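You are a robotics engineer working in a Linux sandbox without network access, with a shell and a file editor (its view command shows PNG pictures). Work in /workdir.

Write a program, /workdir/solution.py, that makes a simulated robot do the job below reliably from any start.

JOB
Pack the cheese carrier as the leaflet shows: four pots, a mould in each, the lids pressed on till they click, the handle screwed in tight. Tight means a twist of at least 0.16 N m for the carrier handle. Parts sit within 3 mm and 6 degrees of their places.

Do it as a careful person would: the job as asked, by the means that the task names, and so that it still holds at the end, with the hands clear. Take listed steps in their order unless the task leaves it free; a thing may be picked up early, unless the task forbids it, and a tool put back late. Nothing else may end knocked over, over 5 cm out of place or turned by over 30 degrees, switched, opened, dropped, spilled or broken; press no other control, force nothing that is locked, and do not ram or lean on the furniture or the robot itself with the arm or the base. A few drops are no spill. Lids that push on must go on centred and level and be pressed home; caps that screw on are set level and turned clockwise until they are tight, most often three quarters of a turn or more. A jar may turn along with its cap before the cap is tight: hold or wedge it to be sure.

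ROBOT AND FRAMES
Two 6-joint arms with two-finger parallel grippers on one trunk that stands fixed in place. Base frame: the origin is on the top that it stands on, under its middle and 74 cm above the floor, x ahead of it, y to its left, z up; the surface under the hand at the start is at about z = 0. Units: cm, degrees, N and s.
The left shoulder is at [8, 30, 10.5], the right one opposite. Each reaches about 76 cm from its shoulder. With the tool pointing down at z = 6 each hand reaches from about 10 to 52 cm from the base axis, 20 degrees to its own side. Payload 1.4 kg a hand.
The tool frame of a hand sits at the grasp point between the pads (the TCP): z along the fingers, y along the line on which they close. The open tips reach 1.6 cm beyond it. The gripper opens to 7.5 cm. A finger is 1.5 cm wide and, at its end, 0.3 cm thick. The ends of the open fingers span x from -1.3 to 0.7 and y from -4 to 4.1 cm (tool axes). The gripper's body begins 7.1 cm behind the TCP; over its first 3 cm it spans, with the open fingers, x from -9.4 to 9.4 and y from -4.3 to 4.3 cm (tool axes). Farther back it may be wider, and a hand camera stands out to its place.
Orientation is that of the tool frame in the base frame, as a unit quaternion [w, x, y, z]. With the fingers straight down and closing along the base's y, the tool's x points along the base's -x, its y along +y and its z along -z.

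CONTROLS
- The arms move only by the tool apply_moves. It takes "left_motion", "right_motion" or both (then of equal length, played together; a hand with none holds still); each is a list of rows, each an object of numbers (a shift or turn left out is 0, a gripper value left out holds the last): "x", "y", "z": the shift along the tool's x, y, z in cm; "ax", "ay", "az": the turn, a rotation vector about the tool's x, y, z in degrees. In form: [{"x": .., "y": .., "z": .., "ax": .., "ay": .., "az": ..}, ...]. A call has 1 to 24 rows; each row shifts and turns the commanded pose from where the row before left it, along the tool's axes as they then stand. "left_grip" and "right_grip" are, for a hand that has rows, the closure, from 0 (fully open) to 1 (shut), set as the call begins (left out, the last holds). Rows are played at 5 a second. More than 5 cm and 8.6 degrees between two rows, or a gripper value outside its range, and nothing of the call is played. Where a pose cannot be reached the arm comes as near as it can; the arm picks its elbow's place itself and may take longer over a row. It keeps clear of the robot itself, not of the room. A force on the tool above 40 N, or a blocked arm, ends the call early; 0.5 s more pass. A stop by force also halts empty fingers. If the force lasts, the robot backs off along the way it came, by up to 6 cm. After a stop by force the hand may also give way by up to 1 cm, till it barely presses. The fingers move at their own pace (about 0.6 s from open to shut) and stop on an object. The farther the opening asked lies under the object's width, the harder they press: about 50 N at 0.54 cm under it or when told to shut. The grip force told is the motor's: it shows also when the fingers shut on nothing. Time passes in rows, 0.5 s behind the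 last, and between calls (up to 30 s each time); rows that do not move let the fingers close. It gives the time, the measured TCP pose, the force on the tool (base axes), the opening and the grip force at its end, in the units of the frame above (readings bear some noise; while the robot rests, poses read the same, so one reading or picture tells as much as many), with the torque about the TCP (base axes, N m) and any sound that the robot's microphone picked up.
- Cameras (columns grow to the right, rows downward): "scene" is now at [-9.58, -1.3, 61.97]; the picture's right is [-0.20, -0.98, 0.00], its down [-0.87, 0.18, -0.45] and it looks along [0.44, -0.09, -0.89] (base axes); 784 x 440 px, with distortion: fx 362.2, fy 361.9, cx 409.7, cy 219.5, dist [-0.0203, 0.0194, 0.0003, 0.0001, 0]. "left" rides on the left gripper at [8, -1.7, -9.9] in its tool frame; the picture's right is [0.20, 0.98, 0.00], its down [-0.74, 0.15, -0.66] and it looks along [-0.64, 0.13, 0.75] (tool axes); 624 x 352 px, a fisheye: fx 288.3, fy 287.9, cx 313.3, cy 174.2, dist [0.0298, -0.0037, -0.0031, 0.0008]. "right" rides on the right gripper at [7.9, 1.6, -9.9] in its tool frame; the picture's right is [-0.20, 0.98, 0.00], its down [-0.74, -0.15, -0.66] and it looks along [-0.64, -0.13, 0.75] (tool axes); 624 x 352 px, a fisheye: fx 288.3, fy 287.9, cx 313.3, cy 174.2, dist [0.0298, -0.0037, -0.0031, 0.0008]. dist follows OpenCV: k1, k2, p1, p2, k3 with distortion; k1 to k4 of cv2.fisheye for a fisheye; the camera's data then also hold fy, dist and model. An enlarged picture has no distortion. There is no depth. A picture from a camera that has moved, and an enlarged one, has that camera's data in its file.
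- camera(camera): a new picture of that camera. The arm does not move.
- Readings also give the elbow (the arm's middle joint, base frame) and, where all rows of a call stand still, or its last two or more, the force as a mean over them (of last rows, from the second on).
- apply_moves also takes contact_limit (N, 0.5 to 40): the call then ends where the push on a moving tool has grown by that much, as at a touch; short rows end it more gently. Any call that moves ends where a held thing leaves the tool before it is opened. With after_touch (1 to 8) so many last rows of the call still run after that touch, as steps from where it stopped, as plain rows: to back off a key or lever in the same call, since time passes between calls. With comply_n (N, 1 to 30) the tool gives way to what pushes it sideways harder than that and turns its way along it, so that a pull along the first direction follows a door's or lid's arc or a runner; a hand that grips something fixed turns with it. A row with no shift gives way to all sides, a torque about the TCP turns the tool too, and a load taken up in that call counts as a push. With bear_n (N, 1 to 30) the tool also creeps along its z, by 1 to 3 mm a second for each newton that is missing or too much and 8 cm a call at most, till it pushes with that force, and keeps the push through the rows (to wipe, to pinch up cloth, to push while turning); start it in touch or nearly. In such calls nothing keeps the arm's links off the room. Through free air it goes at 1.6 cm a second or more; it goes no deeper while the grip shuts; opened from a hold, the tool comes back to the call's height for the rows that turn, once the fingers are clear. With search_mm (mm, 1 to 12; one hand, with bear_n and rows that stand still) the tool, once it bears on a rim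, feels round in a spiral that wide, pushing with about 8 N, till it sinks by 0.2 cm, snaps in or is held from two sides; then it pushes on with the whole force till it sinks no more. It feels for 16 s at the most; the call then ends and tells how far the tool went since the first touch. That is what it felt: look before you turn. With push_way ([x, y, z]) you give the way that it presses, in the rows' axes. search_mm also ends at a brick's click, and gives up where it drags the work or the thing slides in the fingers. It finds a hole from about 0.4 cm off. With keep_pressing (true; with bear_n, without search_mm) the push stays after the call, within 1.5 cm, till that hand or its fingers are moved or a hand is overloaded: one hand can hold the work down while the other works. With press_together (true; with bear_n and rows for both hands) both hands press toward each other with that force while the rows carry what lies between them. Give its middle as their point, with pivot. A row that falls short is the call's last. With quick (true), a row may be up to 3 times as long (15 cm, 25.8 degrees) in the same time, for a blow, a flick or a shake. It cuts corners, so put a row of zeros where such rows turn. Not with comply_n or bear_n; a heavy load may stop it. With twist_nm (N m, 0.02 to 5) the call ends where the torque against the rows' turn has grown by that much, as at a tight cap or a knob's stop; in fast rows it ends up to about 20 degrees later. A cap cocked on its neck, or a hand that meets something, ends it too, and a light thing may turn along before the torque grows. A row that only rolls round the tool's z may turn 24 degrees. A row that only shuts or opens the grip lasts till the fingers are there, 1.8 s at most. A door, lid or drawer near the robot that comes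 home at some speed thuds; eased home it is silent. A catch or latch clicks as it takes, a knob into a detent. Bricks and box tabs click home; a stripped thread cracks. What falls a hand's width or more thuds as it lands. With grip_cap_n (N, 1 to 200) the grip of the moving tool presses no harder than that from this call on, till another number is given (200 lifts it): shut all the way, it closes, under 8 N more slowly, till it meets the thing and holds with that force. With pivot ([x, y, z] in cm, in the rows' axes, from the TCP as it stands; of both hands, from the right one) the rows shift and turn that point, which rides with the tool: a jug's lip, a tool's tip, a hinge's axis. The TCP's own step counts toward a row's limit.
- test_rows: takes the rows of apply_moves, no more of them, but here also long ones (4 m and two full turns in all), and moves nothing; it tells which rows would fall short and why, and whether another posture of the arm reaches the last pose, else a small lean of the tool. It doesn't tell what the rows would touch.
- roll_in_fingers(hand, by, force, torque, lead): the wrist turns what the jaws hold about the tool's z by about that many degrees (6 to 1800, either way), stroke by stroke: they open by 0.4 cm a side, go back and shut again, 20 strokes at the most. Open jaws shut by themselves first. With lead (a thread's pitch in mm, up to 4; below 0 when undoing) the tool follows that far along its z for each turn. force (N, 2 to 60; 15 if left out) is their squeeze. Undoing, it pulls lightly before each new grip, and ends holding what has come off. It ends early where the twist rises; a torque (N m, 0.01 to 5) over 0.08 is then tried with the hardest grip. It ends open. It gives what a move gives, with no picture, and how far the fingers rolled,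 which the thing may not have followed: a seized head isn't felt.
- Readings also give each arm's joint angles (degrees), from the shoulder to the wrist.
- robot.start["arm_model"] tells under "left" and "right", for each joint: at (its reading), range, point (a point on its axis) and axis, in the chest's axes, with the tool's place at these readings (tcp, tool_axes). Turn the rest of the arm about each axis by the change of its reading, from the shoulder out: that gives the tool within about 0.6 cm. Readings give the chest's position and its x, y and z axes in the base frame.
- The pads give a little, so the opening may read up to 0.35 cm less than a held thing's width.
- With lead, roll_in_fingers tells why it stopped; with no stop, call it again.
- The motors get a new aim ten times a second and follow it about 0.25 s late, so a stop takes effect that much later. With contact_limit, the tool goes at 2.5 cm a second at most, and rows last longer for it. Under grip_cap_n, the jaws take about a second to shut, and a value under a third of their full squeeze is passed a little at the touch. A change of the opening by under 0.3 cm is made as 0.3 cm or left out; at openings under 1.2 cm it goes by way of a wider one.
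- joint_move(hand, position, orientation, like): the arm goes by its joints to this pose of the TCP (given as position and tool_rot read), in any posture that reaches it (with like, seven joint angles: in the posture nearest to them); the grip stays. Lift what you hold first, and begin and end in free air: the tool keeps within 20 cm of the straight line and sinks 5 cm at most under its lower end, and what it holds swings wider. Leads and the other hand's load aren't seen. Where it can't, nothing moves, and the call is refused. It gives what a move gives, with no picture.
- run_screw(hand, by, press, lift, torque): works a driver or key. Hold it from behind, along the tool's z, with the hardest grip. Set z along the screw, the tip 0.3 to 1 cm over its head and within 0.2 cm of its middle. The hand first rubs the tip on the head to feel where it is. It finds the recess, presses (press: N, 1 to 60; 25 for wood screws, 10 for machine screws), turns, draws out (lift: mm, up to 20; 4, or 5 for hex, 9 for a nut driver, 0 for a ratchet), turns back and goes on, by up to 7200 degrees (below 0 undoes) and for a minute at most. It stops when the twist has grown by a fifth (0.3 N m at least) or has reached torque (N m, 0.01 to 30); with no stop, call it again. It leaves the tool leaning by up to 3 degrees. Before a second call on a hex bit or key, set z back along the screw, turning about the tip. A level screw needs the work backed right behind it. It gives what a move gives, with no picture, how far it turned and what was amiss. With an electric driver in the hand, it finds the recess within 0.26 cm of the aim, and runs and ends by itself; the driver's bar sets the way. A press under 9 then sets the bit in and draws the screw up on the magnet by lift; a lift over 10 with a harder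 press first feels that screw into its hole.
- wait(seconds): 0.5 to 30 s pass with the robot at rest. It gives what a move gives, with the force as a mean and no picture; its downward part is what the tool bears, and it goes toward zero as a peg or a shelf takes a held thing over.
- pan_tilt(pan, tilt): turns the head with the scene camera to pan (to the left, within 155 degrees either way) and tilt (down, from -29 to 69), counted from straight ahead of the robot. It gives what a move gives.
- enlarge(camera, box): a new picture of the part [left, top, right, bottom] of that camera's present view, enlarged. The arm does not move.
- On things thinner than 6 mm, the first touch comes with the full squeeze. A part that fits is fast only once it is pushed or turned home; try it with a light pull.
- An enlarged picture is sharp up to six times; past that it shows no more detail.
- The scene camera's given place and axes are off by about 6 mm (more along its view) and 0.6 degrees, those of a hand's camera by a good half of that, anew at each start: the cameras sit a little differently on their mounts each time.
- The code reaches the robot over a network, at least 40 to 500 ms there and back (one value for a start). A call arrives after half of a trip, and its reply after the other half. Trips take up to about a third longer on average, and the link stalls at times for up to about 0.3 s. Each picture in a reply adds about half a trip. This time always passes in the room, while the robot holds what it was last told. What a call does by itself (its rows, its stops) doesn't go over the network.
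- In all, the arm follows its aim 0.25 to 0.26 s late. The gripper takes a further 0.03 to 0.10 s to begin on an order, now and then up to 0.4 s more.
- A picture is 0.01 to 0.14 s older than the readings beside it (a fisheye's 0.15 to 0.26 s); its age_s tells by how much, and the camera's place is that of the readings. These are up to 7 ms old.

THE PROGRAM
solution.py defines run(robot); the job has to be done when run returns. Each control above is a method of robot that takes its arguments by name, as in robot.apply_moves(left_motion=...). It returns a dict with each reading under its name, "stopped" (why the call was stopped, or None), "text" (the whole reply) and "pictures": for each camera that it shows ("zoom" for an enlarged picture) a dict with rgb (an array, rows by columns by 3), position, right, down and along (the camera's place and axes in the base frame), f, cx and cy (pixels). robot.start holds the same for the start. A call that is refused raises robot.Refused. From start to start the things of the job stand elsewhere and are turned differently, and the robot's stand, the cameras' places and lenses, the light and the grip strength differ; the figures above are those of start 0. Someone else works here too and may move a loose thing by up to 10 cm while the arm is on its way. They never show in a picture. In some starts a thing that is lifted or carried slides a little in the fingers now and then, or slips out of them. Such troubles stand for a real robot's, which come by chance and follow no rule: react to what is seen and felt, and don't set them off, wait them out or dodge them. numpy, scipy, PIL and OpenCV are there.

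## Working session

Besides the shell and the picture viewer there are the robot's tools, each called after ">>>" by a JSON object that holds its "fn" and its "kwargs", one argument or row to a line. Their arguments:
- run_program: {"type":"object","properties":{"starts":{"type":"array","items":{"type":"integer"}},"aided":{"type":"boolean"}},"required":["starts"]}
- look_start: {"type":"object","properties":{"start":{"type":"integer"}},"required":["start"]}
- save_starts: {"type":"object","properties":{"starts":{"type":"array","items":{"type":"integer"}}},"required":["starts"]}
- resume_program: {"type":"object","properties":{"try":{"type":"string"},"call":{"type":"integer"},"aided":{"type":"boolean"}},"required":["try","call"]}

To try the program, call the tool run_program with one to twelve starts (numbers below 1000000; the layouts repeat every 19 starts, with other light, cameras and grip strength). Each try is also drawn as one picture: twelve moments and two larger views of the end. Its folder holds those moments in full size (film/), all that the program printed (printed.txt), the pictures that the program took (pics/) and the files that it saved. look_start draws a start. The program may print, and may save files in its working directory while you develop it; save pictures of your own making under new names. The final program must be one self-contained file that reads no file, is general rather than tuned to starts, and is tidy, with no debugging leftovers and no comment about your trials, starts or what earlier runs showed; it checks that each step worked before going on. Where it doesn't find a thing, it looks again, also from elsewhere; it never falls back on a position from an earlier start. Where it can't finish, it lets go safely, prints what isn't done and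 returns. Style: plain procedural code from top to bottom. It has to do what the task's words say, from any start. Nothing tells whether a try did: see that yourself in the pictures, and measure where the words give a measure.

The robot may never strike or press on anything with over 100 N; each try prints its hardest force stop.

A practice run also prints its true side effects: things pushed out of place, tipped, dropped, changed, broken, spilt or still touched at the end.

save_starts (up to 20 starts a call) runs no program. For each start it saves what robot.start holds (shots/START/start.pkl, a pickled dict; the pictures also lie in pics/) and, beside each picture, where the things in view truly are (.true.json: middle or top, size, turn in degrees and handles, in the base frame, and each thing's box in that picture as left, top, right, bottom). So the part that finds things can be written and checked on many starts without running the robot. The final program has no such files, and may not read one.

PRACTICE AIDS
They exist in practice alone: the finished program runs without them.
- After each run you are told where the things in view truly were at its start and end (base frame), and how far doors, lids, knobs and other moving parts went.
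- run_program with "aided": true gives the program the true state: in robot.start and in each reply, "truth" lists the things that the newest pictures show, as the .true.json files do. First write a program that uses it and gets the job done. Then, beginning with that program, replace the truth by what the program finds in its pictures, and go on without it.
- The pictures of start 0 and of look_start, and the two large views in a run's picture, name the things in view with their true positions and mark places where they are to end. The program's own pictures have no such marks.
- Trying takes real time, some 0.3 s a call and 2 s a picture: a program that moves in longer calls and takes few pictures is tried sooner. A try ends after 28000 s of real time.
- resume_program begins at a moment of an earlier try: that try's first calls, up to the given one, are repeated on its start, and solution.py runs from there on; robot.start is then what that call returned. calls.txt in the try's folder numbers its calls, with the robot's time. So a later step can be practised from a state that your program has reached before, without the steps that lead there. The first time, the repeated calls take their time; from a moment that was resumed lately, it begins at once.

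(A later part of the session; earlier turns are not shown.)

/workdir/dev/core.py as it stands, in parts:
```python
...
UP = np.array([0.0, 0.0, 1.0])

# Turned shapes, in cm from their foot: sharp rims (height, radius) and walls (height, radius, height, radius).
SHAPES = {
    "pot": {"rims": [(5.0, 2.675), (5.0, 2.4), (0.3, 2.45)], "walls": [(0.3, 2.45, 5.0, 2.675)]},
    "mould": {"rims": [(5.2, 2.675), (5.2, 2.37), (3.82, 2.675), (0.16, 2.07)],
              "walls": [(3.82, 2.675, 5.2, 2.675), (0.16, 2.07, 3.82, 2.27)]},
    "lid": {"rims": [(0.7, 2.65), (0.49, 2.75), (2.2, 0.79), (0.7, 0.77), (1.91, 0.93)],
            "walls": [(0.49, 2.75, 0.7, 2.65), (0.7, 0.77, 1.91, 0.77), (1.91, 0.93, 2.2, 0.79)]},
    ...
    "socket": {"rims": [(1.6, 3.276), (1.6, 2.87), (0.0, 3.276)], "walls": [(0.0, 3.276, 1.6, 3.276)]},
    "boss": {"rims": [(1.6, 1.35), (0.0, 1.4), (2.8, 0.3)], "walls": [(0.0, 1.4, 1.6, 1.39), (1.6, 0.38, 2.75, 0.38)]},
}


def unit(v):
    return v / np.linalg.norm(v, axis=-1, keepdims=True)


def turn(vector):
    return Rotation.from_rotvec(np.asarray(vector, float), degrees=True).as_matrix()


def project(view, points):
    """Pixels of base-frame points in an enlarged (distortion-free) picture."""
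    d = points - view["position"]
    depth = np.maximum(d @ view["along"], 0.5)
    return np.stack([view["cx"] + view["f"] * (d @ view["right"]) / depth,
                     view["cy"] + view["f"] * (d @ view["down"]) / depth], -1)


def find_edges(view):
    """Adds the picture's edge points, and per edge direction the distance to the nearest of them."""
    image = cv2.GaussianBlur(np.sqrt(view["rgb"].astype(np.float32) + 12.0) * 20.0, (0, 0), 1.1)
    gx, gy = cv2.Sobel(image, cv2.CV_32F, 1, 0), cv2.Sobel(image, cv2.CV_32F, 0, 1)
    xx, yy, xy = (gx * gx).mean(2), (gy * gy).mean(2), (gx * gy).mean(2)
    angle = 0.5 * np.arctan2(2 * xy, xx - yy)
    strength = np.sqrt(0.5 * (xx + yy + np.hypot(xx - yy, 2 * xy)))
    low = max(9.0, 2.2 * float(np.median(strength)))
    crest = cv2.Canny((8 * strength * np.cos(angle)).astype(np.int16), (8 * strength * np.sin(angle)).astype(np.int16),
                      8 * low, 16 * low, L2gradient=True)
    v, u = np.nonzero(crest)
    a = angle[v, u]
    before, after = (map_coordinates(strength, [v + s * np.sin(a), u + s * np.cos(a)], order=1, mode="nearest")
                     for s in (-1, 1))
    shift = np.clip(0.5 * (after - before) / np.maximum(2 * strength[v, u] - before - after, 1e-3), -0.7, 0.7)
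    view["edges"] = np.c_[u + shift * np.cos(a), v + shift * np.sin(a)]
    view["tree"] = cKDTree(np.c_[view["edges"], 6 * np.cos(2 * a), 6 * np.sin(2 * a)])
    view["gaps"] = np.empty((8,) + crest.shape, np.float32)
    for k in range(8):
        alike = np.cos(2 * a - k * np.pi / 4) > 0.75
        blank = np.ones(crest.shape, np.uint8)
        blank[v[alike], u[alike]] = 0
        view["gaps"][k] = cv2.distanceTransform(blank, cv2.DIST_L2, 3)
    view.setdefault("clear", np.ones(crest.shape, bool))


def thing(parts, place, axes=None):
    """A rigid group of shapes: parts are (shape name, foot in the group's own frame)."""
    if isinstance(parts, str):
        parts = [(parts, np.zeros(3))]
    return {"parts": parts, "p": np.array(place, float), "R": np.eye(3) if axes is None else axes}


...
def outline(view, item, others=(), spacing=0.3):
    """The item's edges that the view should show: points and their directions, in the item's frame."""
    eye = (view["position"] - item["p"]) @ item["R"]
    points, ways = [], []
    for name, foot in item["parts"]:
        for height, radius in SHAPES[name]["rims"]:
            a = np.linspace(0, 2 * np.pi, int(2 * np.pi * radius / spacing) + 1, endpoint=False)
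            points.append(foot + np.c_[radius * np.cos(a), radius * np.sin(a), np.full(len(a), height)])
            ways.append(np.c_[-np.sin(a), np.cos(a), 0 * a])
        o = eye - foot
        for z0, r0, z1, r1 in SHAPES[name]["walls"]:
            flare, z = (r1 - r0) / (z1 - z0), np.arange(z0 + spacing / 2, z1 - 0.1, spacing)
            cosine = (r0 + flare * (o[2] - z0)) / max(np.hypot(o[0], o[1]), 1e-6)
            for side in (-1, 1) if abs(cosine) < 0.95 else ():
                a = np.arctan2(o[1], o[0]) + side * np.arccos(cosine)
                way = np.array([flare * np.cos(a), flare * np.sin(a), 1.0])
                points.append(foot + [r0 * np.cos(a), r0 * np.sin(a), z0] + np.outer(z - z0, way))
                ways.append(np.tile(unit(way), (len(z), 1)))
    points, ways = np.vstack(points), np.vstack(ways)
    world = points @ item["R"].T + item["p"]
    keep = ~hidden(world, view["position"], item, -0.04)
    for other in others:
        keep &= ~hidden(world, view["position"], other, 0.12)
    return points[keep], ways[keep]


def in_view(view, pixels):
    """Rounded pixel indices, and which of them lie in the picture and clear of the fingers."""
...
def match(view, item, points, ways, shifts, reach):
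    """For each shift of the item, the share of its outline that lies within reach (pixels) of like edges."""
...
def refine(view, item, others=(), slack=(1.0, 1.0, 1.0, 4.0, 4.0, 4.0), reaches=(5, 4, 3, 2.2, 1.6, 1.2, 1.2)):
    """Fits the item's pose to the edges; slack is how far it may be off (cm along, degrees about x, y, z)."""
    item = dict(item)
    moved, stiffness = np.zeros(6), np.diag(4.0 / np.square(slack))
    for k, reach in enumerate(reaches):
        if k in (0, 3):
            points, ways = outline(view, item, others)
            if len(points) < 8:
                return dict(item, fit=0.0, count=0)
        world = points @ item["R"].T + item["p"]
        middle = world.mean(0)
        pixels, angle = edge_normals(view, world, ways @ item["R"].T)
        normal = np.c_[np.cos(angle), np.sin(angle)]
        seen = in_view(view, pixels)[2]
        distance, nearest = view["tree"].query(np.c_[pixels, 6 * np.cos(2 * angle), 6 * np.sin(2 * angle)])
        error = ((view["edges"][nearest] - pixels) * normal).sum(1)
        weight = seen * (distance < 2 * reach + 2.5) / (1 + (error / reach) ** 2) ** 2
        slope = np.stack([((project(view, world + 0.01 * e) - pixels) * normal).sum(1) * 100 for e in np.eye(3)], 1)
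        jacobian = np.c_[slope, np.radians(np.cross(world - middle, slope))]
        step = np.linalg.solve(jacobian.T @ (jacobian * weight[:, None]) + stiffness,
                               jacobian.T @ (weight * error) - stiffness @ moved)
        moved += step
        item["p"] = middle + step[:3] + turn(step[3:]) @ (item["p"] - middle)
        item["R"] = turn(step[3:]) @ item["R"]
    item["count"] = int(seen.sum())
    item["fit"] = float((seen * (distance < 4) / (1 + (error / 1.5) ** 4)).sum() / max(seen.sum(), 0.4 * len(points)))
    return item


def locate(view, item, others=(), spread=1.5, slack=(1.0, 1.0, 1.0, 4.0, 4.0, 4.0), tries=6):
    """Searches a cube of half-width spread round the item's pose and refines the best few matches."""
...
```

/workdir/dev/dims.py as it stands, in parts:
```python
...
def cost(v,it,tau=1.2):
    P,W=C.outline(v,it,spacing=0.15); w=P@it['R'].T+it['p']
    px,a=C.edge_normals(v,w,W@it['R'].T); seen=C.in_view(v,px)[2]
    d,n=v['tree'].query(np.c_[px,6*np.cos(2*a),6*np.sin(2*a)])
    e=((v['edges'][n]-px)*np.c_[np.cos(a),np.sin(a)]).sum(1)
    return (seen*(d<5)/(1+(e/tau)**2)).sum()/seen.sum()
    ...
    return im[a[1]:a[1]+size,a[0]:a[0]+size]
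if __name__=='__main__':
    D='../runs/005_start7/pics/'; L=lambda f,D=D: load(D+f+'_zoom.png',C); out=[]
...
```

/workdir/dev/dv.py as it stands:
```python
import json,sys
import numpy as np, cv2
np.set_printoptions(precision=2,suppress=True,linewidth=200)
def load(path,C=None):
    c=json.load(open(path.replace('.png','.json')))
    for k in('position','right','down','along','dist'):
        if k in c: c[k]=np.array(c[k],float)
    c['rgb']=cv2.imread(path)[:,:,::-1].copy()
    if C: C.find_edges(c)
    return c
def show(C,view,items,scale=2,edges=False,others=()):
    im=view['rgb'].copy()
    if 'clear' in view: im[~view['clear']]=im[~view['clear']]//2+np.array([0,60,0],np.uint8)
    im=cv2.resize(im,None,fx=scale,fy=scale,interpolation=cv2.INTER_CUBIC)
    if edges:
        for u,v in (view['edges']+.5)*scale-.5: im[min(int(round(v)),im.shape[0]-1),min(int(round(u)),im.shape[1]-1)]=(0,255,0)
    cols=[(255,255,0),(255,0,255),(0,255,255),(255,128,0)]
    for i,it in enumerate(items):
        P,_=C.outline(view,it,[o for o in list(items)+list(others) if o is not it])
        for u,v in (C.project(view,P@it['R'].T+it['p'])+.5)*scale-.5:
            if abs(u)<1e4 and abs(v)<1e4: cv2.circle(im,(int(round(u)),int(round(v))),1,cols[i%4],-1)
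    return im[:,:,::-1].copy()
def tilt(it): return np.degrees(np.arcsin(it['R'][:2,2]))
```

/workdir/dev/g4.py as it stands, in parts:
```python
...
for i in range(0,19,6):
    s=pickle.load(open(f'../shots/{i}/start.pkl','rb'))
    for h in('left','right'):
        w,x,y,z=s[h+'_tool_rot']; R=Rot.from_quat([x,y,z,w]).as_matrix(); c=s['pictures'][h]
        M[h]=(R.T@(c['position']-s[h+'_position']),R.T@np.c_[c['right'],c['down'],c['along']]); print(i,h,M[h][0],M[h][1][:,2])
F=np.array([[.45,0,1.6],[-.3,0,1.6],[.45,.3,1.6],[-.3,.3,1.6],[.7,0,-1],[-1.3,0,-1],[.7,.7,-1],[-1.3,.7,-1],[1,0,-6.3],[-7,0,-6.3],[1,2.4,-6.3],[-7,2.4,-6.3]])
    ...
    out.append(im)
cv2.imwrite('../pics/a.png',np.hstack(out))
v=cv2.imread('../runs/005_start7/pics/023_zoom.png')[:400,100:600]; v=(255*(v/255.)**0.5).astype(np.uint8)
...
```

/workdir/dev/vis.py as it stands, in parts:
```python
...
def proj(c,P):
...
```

View /workdir/pics/a.png

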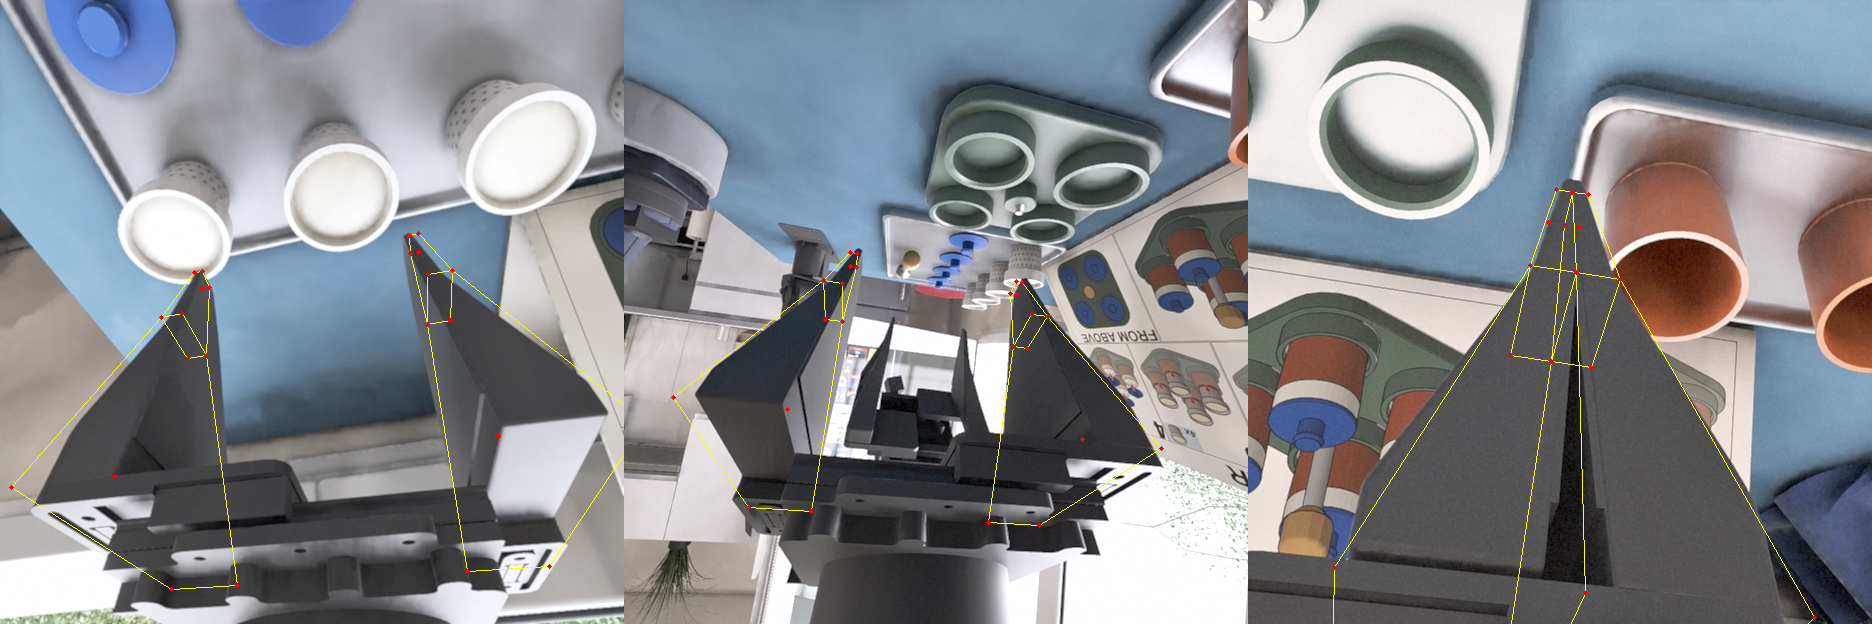

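View /workdir/pics/b.png

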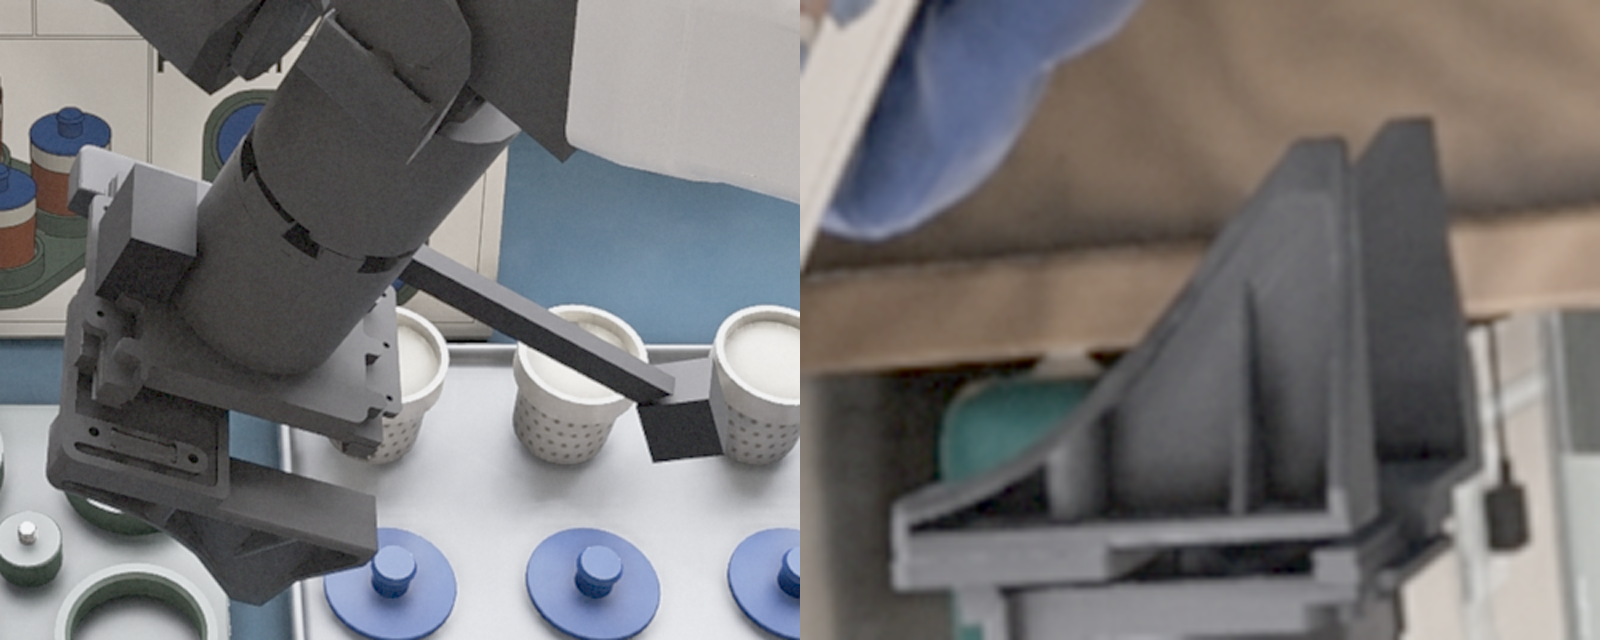

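```bash
cd /workdir/dev; cat > g5.py <<'EOF'
from vis import *
import pickle
np.set_printoptions(precision=1,suppress=True)
def rayd(c,u,v):
    n=cv2.undistortPoints(np.array([[[u,v]]],float),np.array([[c['f'],0,c['cx']],[0,c['fy'],c['cy']],[0,0,1]]),c['dist'])[0,0]
    return c['along']+n[0]*c['right']+n[1]*c['down']
for i,pts in [(16,[(327,171),(527,187),(323,13),(557,27)]),(5,[(1123-784,197),(1269-784,197),(1113-784,83),(1279-784,83)]),(18,[(255,696-440),(433,634-440),(186,544-440),(404,489-440)]),(0,[(285,138),(470,120),(250,0),(470,0)])]:
    c=load(f'../shots/{i}/pics/000_scene.png'); P=[]
    for u,v in pts[:2]:
        d=rayd(c,u,v); P.append(c['position']-d*c['position'][2]/d[2])
    for k,(u,v) in enumerate(pts[2:]):
        d=rayd(c,u,v); d2=rayd(c,*pts[3-k]); 
        w=abs(P[0][1]-P[1][1]); t=w/abs(d[1]/d[2]-d2[1]/d2[2]); P.append(c['position']-d/d[2]*t)
    print(i,P)
EOF
python3 g5.py
cat > g6.py <<'EOF'
import core as C, pickle, vis
from dv import *
from scipy.spatial.transform import Rotation as Rot
def pin(i,h,f=520,n=(460,360)):
    s=pickle.load(open(f'../shots/{i}/start.pkl','rb')); c=s['pictures'][h]
    w,x,y,z=s[h+'_tool_rot']; R=Rot.from_quat([x,y,z,w]).as_matrix(); p=np.array(s[h+'_position'])
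    v={k:c[k] for k in('position','right','down','along')}; v.update(f=f,cx=n[0]/2,cy=n[1]*0.42)
    U,V=np.meshgrid(np.arange(n[0]),np.arange(n[1]))
    P=c['position']+c['along']+((U-v['cx'])/f)[...,None]*c['right']+((V-v['cy'])/f)[...,None]*c['down']
    m=vis.proj(c,P).astype(np.float32); v['rgb']=cv2.remap(c['rgb'],m[...,0],m[...,1],cv2.INTER_CUBIC)
    return v,p,R
if __name__=='__main__':
    rows=[]
    for h in('left','right'):
        A=np.array([pin(i,h)[0]['rgb'] for i in range(19)])
        sd=np.sqrt(A.astype(float)).mean(3).std(0)
        rows.append(np.hstack([A[0],A[2],np.median(A,0).astype(np.uint8),np.repeat((sd*60).clip(0,255).astype(np.uint8)[...,None],3,2)]))
    cv2.imwrite('../pics/a.png',(255*(np.vstack(rows)[:,:,::-1]/255.)**.7).astype(np.uint8))
EOF
python3 g6.py
```

```text
16 [array([46.3, 25.1,  0. ]), array([ 46.6, -17.9,   0. ]), array([62.5, 25.2, 26.1]), array([ 62.3, -17.9,  26.1])]
5 [array([44.2, 20. ,  0. ]), array([ 43.9, -22.3,   0. ]), array([61.5, 20. , 24.5]), array([ 61.1, -22.3,  24.5])]
18 [array([43.5,  4.4,  0. ]), array([ 41.9, -35.9,   0. ]), array([56.3,  4.2, 27.6]), array([ 56.4, -36.1,  27.6])]
0 [array([45.9, 15. , -0. ]), array([ 42.8, -25.7,   0. ]), array([62.8, 14.8, 19.9]), array([ 54.4, -25.9,  19.9])]
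```

View /workdir/pics/a.png

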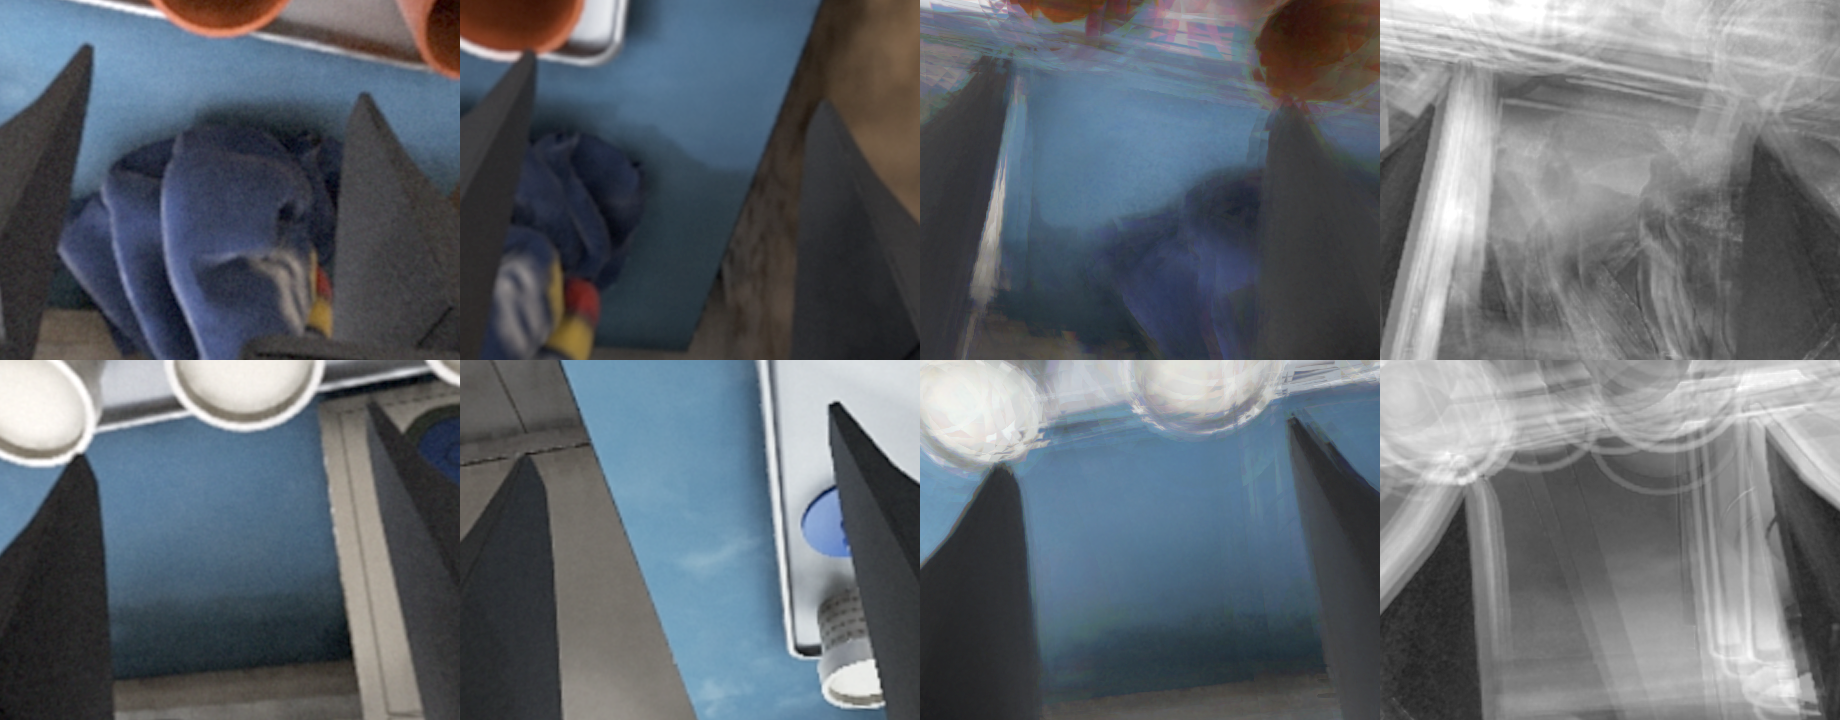

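```bash
cd /workdir/dev; python3 - <<'EOF'
s=open('core.py').read()
s=s.replace('''        o = eye - foot
        for z0, r0, z1, r1 in SHAPES[name]["walls"]:
            flare, z =''','''        for a, b in np.array(SHAPES[name].get("lines", ())):
            share = np.linspace(0, 1, 2 * int(np.linalg.norm(b - a) / spacing * 2) + 3)[1::2]
            points.append(foot + a + np.outer(share, b - a))
            ways.append(np.tile(unit(b - a), (len(share), 1)))
        o = eye - foot
        for z0, r0, z1, r1 in SHAPES[name]["walls"]:
            flare, z =''')
open('core.py','w').write(s)
EOF
cat > g7.py <<'EOF'
import core as C, dims
from dv import *
from g6 import pin
def make(x):
    t0,t1,z1,t2,xb0,xb1,zt=x
    L=[[(0.45,t0,zt),(0.6,t1,z1)],[(0.6,t1,z1),(0.7,t2,-2.5)],[(xb0,0,1.5),(xb1,0,-1.5)],[(0.45,0,zt),(0.45,t0,zt)],[(0.45,0,zt),(xb0,0,zt)]]
    L=np.array(L)+[0,3.75,0]
    return {'fingers':{'rims':[],'walls':[],'lines':np.vstack([L,L*[1,-1,1]])}}
cases=[]
for h in('left','right'):
    for i in range(19):
        v,p,R=pin(i,h,f=440,n=(440,300)); C.find_edges(v); cases.append((v,C.thing('fingers',p,R)))
x=np.array([0.25,0.6,-0.6,1.2,-0.35,-2.3,1.6]); SL=(.3,.3,.3,.4,.4,.4)
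for r in range(4):
    C.SHAPES.update(make(x))
    its=[C.locate(v,it,spread=0.8,slack=SL) for v,it in cases]
    off=np.array([(a['p']-b['p'])@b['R'] for a,(v,b) in zip(its,cases)]); fit=np.array([a['fit'] for a in its])
    print(x,'fit',np.median(fit),fit.min(),'mean',off[:19].mean(0),off[19:].mean(0),'sd',off.std(0))
    for k in range(6):
        best=[]
        for d in np.linspace(-.3,.3,7)/(1+r)*(2 if k in(2,5) else 1):
            y=x.copy(); y[k]+=d; C.SHAPES.update(make(y))
            best.append((np.mean([dims.cost(v,C.refine(v,it,slack=SL,reaches=(3,1.5,1.2))) for (v,_),it in zip(cases,its)]),y[k]))
        x[k]=max(best)[1]
C.SHAPES.update(make(x)); print(x); print(np.c_[off,fit])
ims=[show(C,cases[i][0],[its[i]],1.2) for i in (0,2,5,19,21,25)]
cv2.imwrite('../pics/a.png',np.vstack([np.hstack(ims[:3]),np.hstack(ims[3:])]))
EOF
time python3 g7.py
```

```text
[ 0.25  0.6  -0.6   1.2  -0.35 -2.3   1.6 ] fit 0.5398128783604239 0.42365952864954065 mean [-0.02 -0.09  0.14] [-0.04 -0.05  0.29] sd [0.34 0.26 0.46]
[ 0.35  0.6  -0.6   1.   -0.05 -2.7   1.6 ] fit 0.7324698448861364 0.5019520537716508 mean [-0.05 -0.1   0.33] [ 0.03 -0.06  0.31] sd [0.34 0.26 0.39]
[ 0.35  0.6  -0.6   0.95 -0.2  -2.8   1.6 ] fit 0.7417798497673476 0.512568075695807 mean [-0.02 -0.11  0.22] [ 0.06 -0.06  0.2 ] sd [0.34 0.26 0.4 ]
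[ 0.35  0.6  -0.67  0.98 -0.3  -2.87  1.6 ] fit 0.761275458865061 0.5325801566348732 mean [ 0.01 -0.11  0.14] [ 0.09 -0.06  0.12] sd [0.34 0.26 0.4 ]
[ 0.32  0.6  -0.72  1.01 -0.38 -2.92  1.6 ]
[[-0.13 -0.11  1.08  0.74]
 [-0.34  0.03  0.58  0.75]
 [ 0.1  -0.23  0.18  0.67]
 [-0.55 -0.08 -0.1   0.75]
 [-0.02 -0.45  0.01  0.61]
 [-0.12  0.17  0.05  0.75]
 [-0.06 -0.75  0.08  0.78]
 [ 0.07  0.11  0.48  0.72]
 [ 0.26 -0.28 -0.3   0.75]
 [-0.65  0.14  0.35  0.76]
 [ 0.17 -0.3   0.39  0.65]
 [ 0.18 -0.26 -0.34  0.79]
 [ 0.06  0.48  0.49  0.64]
 [ 0.29  0.18 -0.5   0.72]
 [ 0.49 -0.33 -0.11  0.74]
 [ 0.46  0.22 -0.26  0.7 ]
 [-0.05 -0.    0.65  0.73]
 [-0.23 -0.33  0.27  0.66]
 [ 0.25 -0.23 -0.31  0.53]
 [ 0.32 -0.16  0.35  0.73]
 [ 0.58  0.22 -0.6   0.81]
 [ 0.6  -0.09 -0.26  0.76]
 [ 0.28  0.12  0.09  0.84]
 [ 0.01  0.25 -0.42  0.77]
 [-0.43 -0.18  0.66  0.79]
 [-0.27 -0.28  0.79  0.82]
 [-0.21 -0.2   0.71  0.83]
 [ 0.4  -0.34 -0.22  0.79]
 [ 0.31 -0.09 -0.22  0.81]
 [ 0.66  0.22 -0.29  0.78]
 [ 0.13 -0.13 -0.04  0.76]
 [ 0.57 -0.33 -0.02  0.76]
 [-0.12 -0.15  0.19  0.83]
 [-0.05 -0.1   0.3   0.84]
 [-0.6   0.03  0.65  0.83]
 [-0.17  0.56 -0.23  0.81]
 [-0.07 -0.31  0.43  0.82]
 [-0.26 -0.1   0.43  0.8 ]]
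real	0m24.829s
user	0m22.675s
sys	0m1.281s
```

View /workdir/pics/a.png

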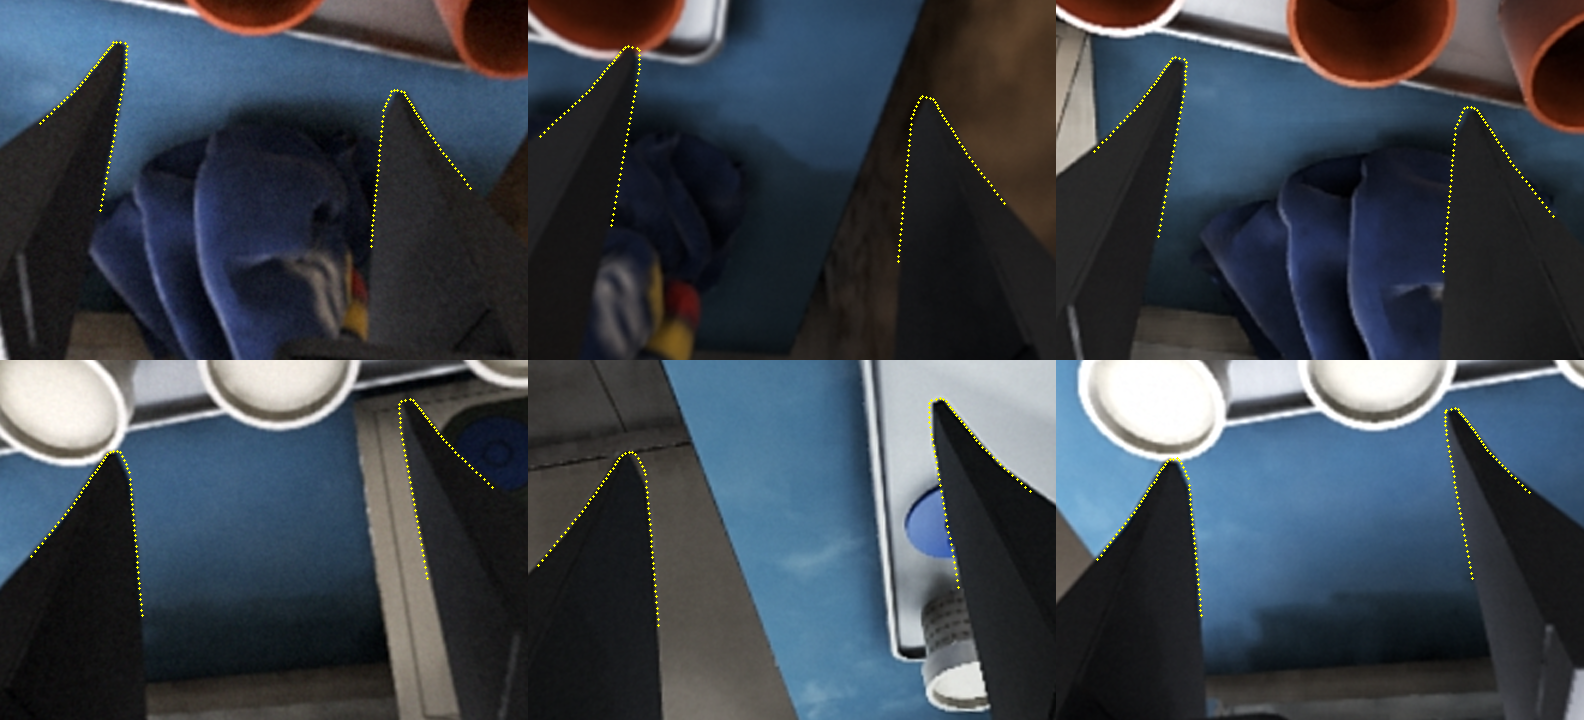

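```bash
cd /workdir/dev; python3 - <<'EOF'
s=open('core.py').read()
s=s.replace('''(1.6, 0.38, 2.75, 0.38)]},
}''','''(1.6, 0.38, 2.75, 0.38)]},
    "fingers": {"rims": [], "walls": [], "lines": np.vstack([FINGER_LINES, FINGER_LINES * [1, -1, 1]])},
}
CORES = {"pot": [(0, 0, 1.5), (0, 0, 3.0), (1.5, 0, 4.3), (-1.5, 0, 4.3), (0, 1.5, 4.3), (0, -1.5, 4.3)],
         "mould": [(0, 0, 5.0), (1.3, 0, 4.8), (-1.3, 0, 4.8), (0, 1.3, 4.8), (0, -1.3, 4.8)],
         "lid": [(0, 0, 1.5), (1.9, 0, 0.6), (-1.9, 0, 0.6), (0, 1.9, 0.6), (0, -1.9, 0.6)],
         "handle": [(0, 0, 9.4), (0.7, 0, 9.4), (-0.7, 0, 9.4), (0, 0.7, 9.4), (0, -0.7, 9.4)]}''')
s=s.replace('''
# Turned shapes''','''
# Outline of one open finger near its tip, in the tool frame.
FINGER_LINES = np.array([[(0.45, 4.07, 1.6), (0.6, 4.35, -0.72)], [(0.6, 4.35, -0.72), (0.7, 4.76, -2.5)],
                         [(-0.38, 3.75, 1.5), (-2.92, 3.75, -1.5)], [(0.45, 3.75, 1.6), (0.45, 4.07, 1.6)],
                         [(0.45, 3.75, 1.6), (-0.38, 3.75, 1.6)]])

# Turned shapes''')
s=s.replace('''    view.setdefault("clear", np.ones(crest.shape, bool))
''','''    view.setdefault("clear", np.ones(crest.shape, bool))
    r, g, b = cv2.split(cv2.GaussianBlur(view["rgb"].astype(np.float32), (0, 0), 1.5) + 2.0)
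    view["tints"] = {"pot": (r > 1.45 * g) & (r > 1.5 * b), "lid": (b > 1.35 * g) & (b > 1.55 * r),
                     "handle": (r > 1.1 * g) & (r < 2.3 * g) & (g > 1.15 * b),
                     "mould": (np.minimum(r, b) > 0.72 * np.maximum(r, b)) & (g > 70)}
''')
s+='''

def tinted(view, item, shifts):
    """For each shift of the item, whether the picture has the item's colour there."""
    name = item["parts"][0][0]
    if name not in CORES:
        return np.ones(len(shifts), bool)
    u, v, seen = in_view(view, project(view, np.array(CORES[name]) @ item["R"].T + item["p"] + shifts[:, None]))
    return (view["tints"][name][v, u] & seen).sum(1) >= np.maximum(0.6 * seen.sum(1), 2)


def scan(view, postures, region, step=0.4, slack=(1.0, 1.0, 0.3, 1.0, 1.0, 5.0), tries=14, others=()):
    """Slides each posture of a thing over a region (x0, x1, y0, y1) of the table; gives the fits, best first."""
    tile = np.arange(-5.0, 5.0, step)
    shifts = np.stack(np.meshgrid(tile, tile, [0.0]), -1).reshape(-1, 3)
    peaks = []
    for x in np.arange(region[0] + 5, region[1] + 5, 10.0):
        for y in np.arange(region[2] + 5, region[3] + 5, 10.0):
            for posture in postures:
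                probe = dict(posture, p=posture["p"] + [x, y, 0])
                likely = shifts[tinted(view, probe, shifts)]
                depth = (probe["p"] - view["position"]) @ view["along"]
                if len(likely) and depth > 5:
                    points, ways = outline(view, probe, others, 0.6)
                    score = match(view, probe, points, ways, likely, max(3.0, view["f"] * step / depth))
                    while len(points) > 8 and score.max() > 0.3:
                        best = likely[score.argmax()]
                        peaks.append((score.max(), dict(probe, p=probe["p"] + best)))
                        score[np.linalg.norm(likely - best, axis=1) < 4] = 0
    chosen = []
    for _, item in sorted(peaks, key=lambda peak: -peak[0]):
        if len(chosen) < tries and all(np.linalg.norm(middle(item) - middle(c)) > 1.5 for c in chosen):
            chosen.append(item)
    found = []
    for item in sorted((refine(view, c, others, slack) for c in chosen), key=lambda c: -c["fit"]):
        if tinted(view, item, np.zeros((1, 3)))[0] and all(np.linalg.norm(middle(item) - middle(c)) > 4 for c in found):
            found.append(item)
    return found


def middle(item):
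    return item["p"] + item["R"][:, 2] * HEIGHTS.get(item["parts"][0][0], 0) / 2


HEIGHTS = {"pot": 5.0, "mould": 5.2, "lid": 2.2, "handle": 10.5}
SOCKETS = [np.array([x, y, 1.0]) for x, y in ((4.5, 4.5), (4.5, -4.5), (-4.5, 4.5), (-4.5, -4.5))]
CARRIER = [("socket", foot) for foot in SOCKETS] + [("boss", np.array([0.0, 0.0, 1.0]))]


def lying(name, heading, height):
    """The thing on its side with its middle over the origin and its top toward the heading."""
    axes = turn([0, 0, heading]) @ turn([0, 90, 0])
    return thing(name, height * UP - axes[:, 2] * HEIGHTS[name] / 2, axes)
'''
s=s.replace('        middle = world.mean(0)','        centre = world.mean(0)').replace('world - middle, slope','world - centre, slope').replace('item["p"] = middle + step[:3] + turn(step[3:]) @ (item["p"] - middle)','item["p"] = centre + step[:3] + turn(step[3:]) @ (item["p"] - centre)')
open('core.py','w').write(s)
EOF
cat > g8.py <<'EOF'
import core as C, pickle, vis, time
from dv import *
def pin(i,k=1.7):
    s=pickle.load(open(f'../shots/{i}/start.pkl','rb')); c=s['pictures']['scene']
    v={a:c[a] for a in('position','right','down','along')}; v.update(f=c['f']*k,cx=c['cx']*k,cy=c['cy']*k)
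    U,V=np.meshgrid(np.arange(int(784*k)),np.arange(int(440*k)))
    P=c['position']+c['along']+((U-v['cx'])/v['f'])[...,None]*c['right']+((V-v['cy'])/v['f'])[...,None]*c['down']
    m=vis.proj(c,P).astype(np.float32); v['rgb']=cv2.remap(c['rgb'],m[...,0],m[...,1],cv2.INTER_CUBIC); C.find_edges(v)
    return v
for i in range(19):
    v=pin(i); T=json.load(open(f'../shots/{i}/pics/000_scene.true.json'))['things']; line=f'{i}:'
    for name,post,reg,step in [('carrier',[C.thing(C.CARRIER,[0,0,0],C.turn([0,0,a])) for a in range(-45,45,6)],(18,48,-30,30),.5),('pot',[C.thing('pot',[0,0,.5])],(10,50,-20,60),.4),('mould',[C.thing('mould',[0,0,.5])],(10,50,-65,15),.4),('lid',[C.thing('lid',[0,0,.5])],(10,50,-65,15),.4),('handle',[C.lying('handle',a,1.8) for a in range(0,360,10)],(-5,45,-65,15),.4)]:
        t=time.time(); F=C.scan(v,post,reg,step); tr=np.array([x['centre'][:2] for x in T if x['name'].endswith(name)]).reshape(-1,2)
        good=[f['fit'] for f in F if len(tr) and np.linalg.norm(tr-C.middle(f)[:2],axis=1).min()<2.5]; bad=[f['fit'] for f in F if f['fit'] not in good]
        line+=f' | {name} '+' '.join(f'{g*100:.0f}' for g in good)+f' x{max(bad+[0])*100:.0f} {time.time()-t:.1f}s'
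    print(line,flush=True)
EOF
time python3 g8.py
```

```text
0: | carrier 86 x52 2.6s | pot 80 76 69 66 x31 0.0s | mould 78 75 75 42 x54 0.1s | lid 86 78 x38 0.0s | handle  x0 0.4s
1: | carrier 74 x41 2.2s | pot 71 70 66 52 x58 0.0s | mould 76 69 67 67 x58 0.1s | lid 87 86 77 73 x40 0.1s | handle  x35 0.4s
2: | carrier 79 x50 2.4s | pot 82 81 72 72 x0 0.0s | mould 74 69 68 68 x60 0.1s | lid 82 82 78 76 x0 0.1s | handle 71 x0 0.4s
3: | carrier 84 x50 2.6s | pot 79 76 69 x0 0.0s | mould 72 70 66 65 x60 0.1s | lid 89 88 84 81 x40 0.0s | handle  x0 0.4s
4: | carrier 85 x44 2.6s | pot 83 81 80 79 x34 0.0s | mould 80 79 78 78 x60 0.1s | lid 82 78 76 74 x42 0.0s | handle  x0 0.4s
5: | carrier 74 x43 2.5s | pot 80 78 73 71 x0 0.0s | mould 77 73 71 70 x60 0.1s | lid 87 86 84 x37 0.0s | handle  x0 0.4s
6: | carrier 90 x49 2.7s | pot 80 78 70 55 x0 0.0s | mould 82 78 77 68 x54 0.1s | lid 86 86 81 76 x33 0.1s | handle  x0 0.3s
7: | carrier 63 x39 2.5s | pot 66 65 58 47 x36 0.0s | mould 73 72 71 70 x56 0.1s | lid 90 89 79 77 x0 0.0s | handle 50 x0 0.4s
8: | carrier 81 x45 2.3s | pot 82 81 76 74 x0 0.0s | mould 75 75 72 70 x60 0.1s | lid 87 86 79 77 x39 0.1s | handle  x45 0.4s
9: | carrier 66 x37 2.4s | pot 71 68 58 52 x0 0.0s | mould 70 68 68 63 x55 0.1s | lid 88 79 x0 0.0s | handle  x0 0.4s
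10: | carrier 85 x46 2.5s | pot 78 75 73 54 x35 0.0s | mould 75 75 68 67 x58 0.1s | lid 88 83 76 x39 0.0s | handle 61 x0 0.4s
11: | carrier 80 x41 2.4s | pot 77 77 76 73 x36 0.0s | mould 80 78 76 x63 0.1s | lid 85 84 75 x43 0.0s | handle 62 x0 0.5s
12: | carrier 69 x45 2.4s | pot 85 81 79 78 x0 0.0s | mould 79 77 75 x62 0.1s | lid 88 85 80 x38 0.1s | handle  x0 0.4s
13: | carrier 63 x40 2.3s | pot 68 58 58 x0 0.0s | mould 77 75 75 73 x61 0.1s | lid 90 81 x41 0.0s | handle 64 x0 0.4s
14: | carrier 85 x45 2.9s | pot 77 74 73 62 x36 0.0s | mould 79 73 70 68 x58 0.1s | lid 88 86 86 x35 0.0s | handle 56 x0 0.4s
15: | carrier 82 x40 2.2s | pot 72 71 67 x0 0.0s | mould 74 71 67 65 x59 0.1s | lid 86 85 77 x0 0.0s | handle  x0 0.4s
16: | carrier 84 x44 2.6s | pot 76 74 74 62 x0 0.0s | mould 78 77 76 76 x55 0.1s | lid 90 83 77 x32 0.0s | handle  x0 0.4s
17: | carrier 91 x50 2.7s | pot 80 76 75 x36 0.0s | mould 84 83 83 82 x53 0.1s | lid 90 85 x41 0.0s | handle 70 x0 0.4s
18: | carrier 94 x49 2.6s | pot 91 90 89 86 x43 0.0s | mould 87 83 78 76 x60 0.1s | lid 89 84 82 79 x39 0.0s | handle 52 x49 0.5s
real	1m4.278s
user	1m4.079s
sys	0m0.375s
```

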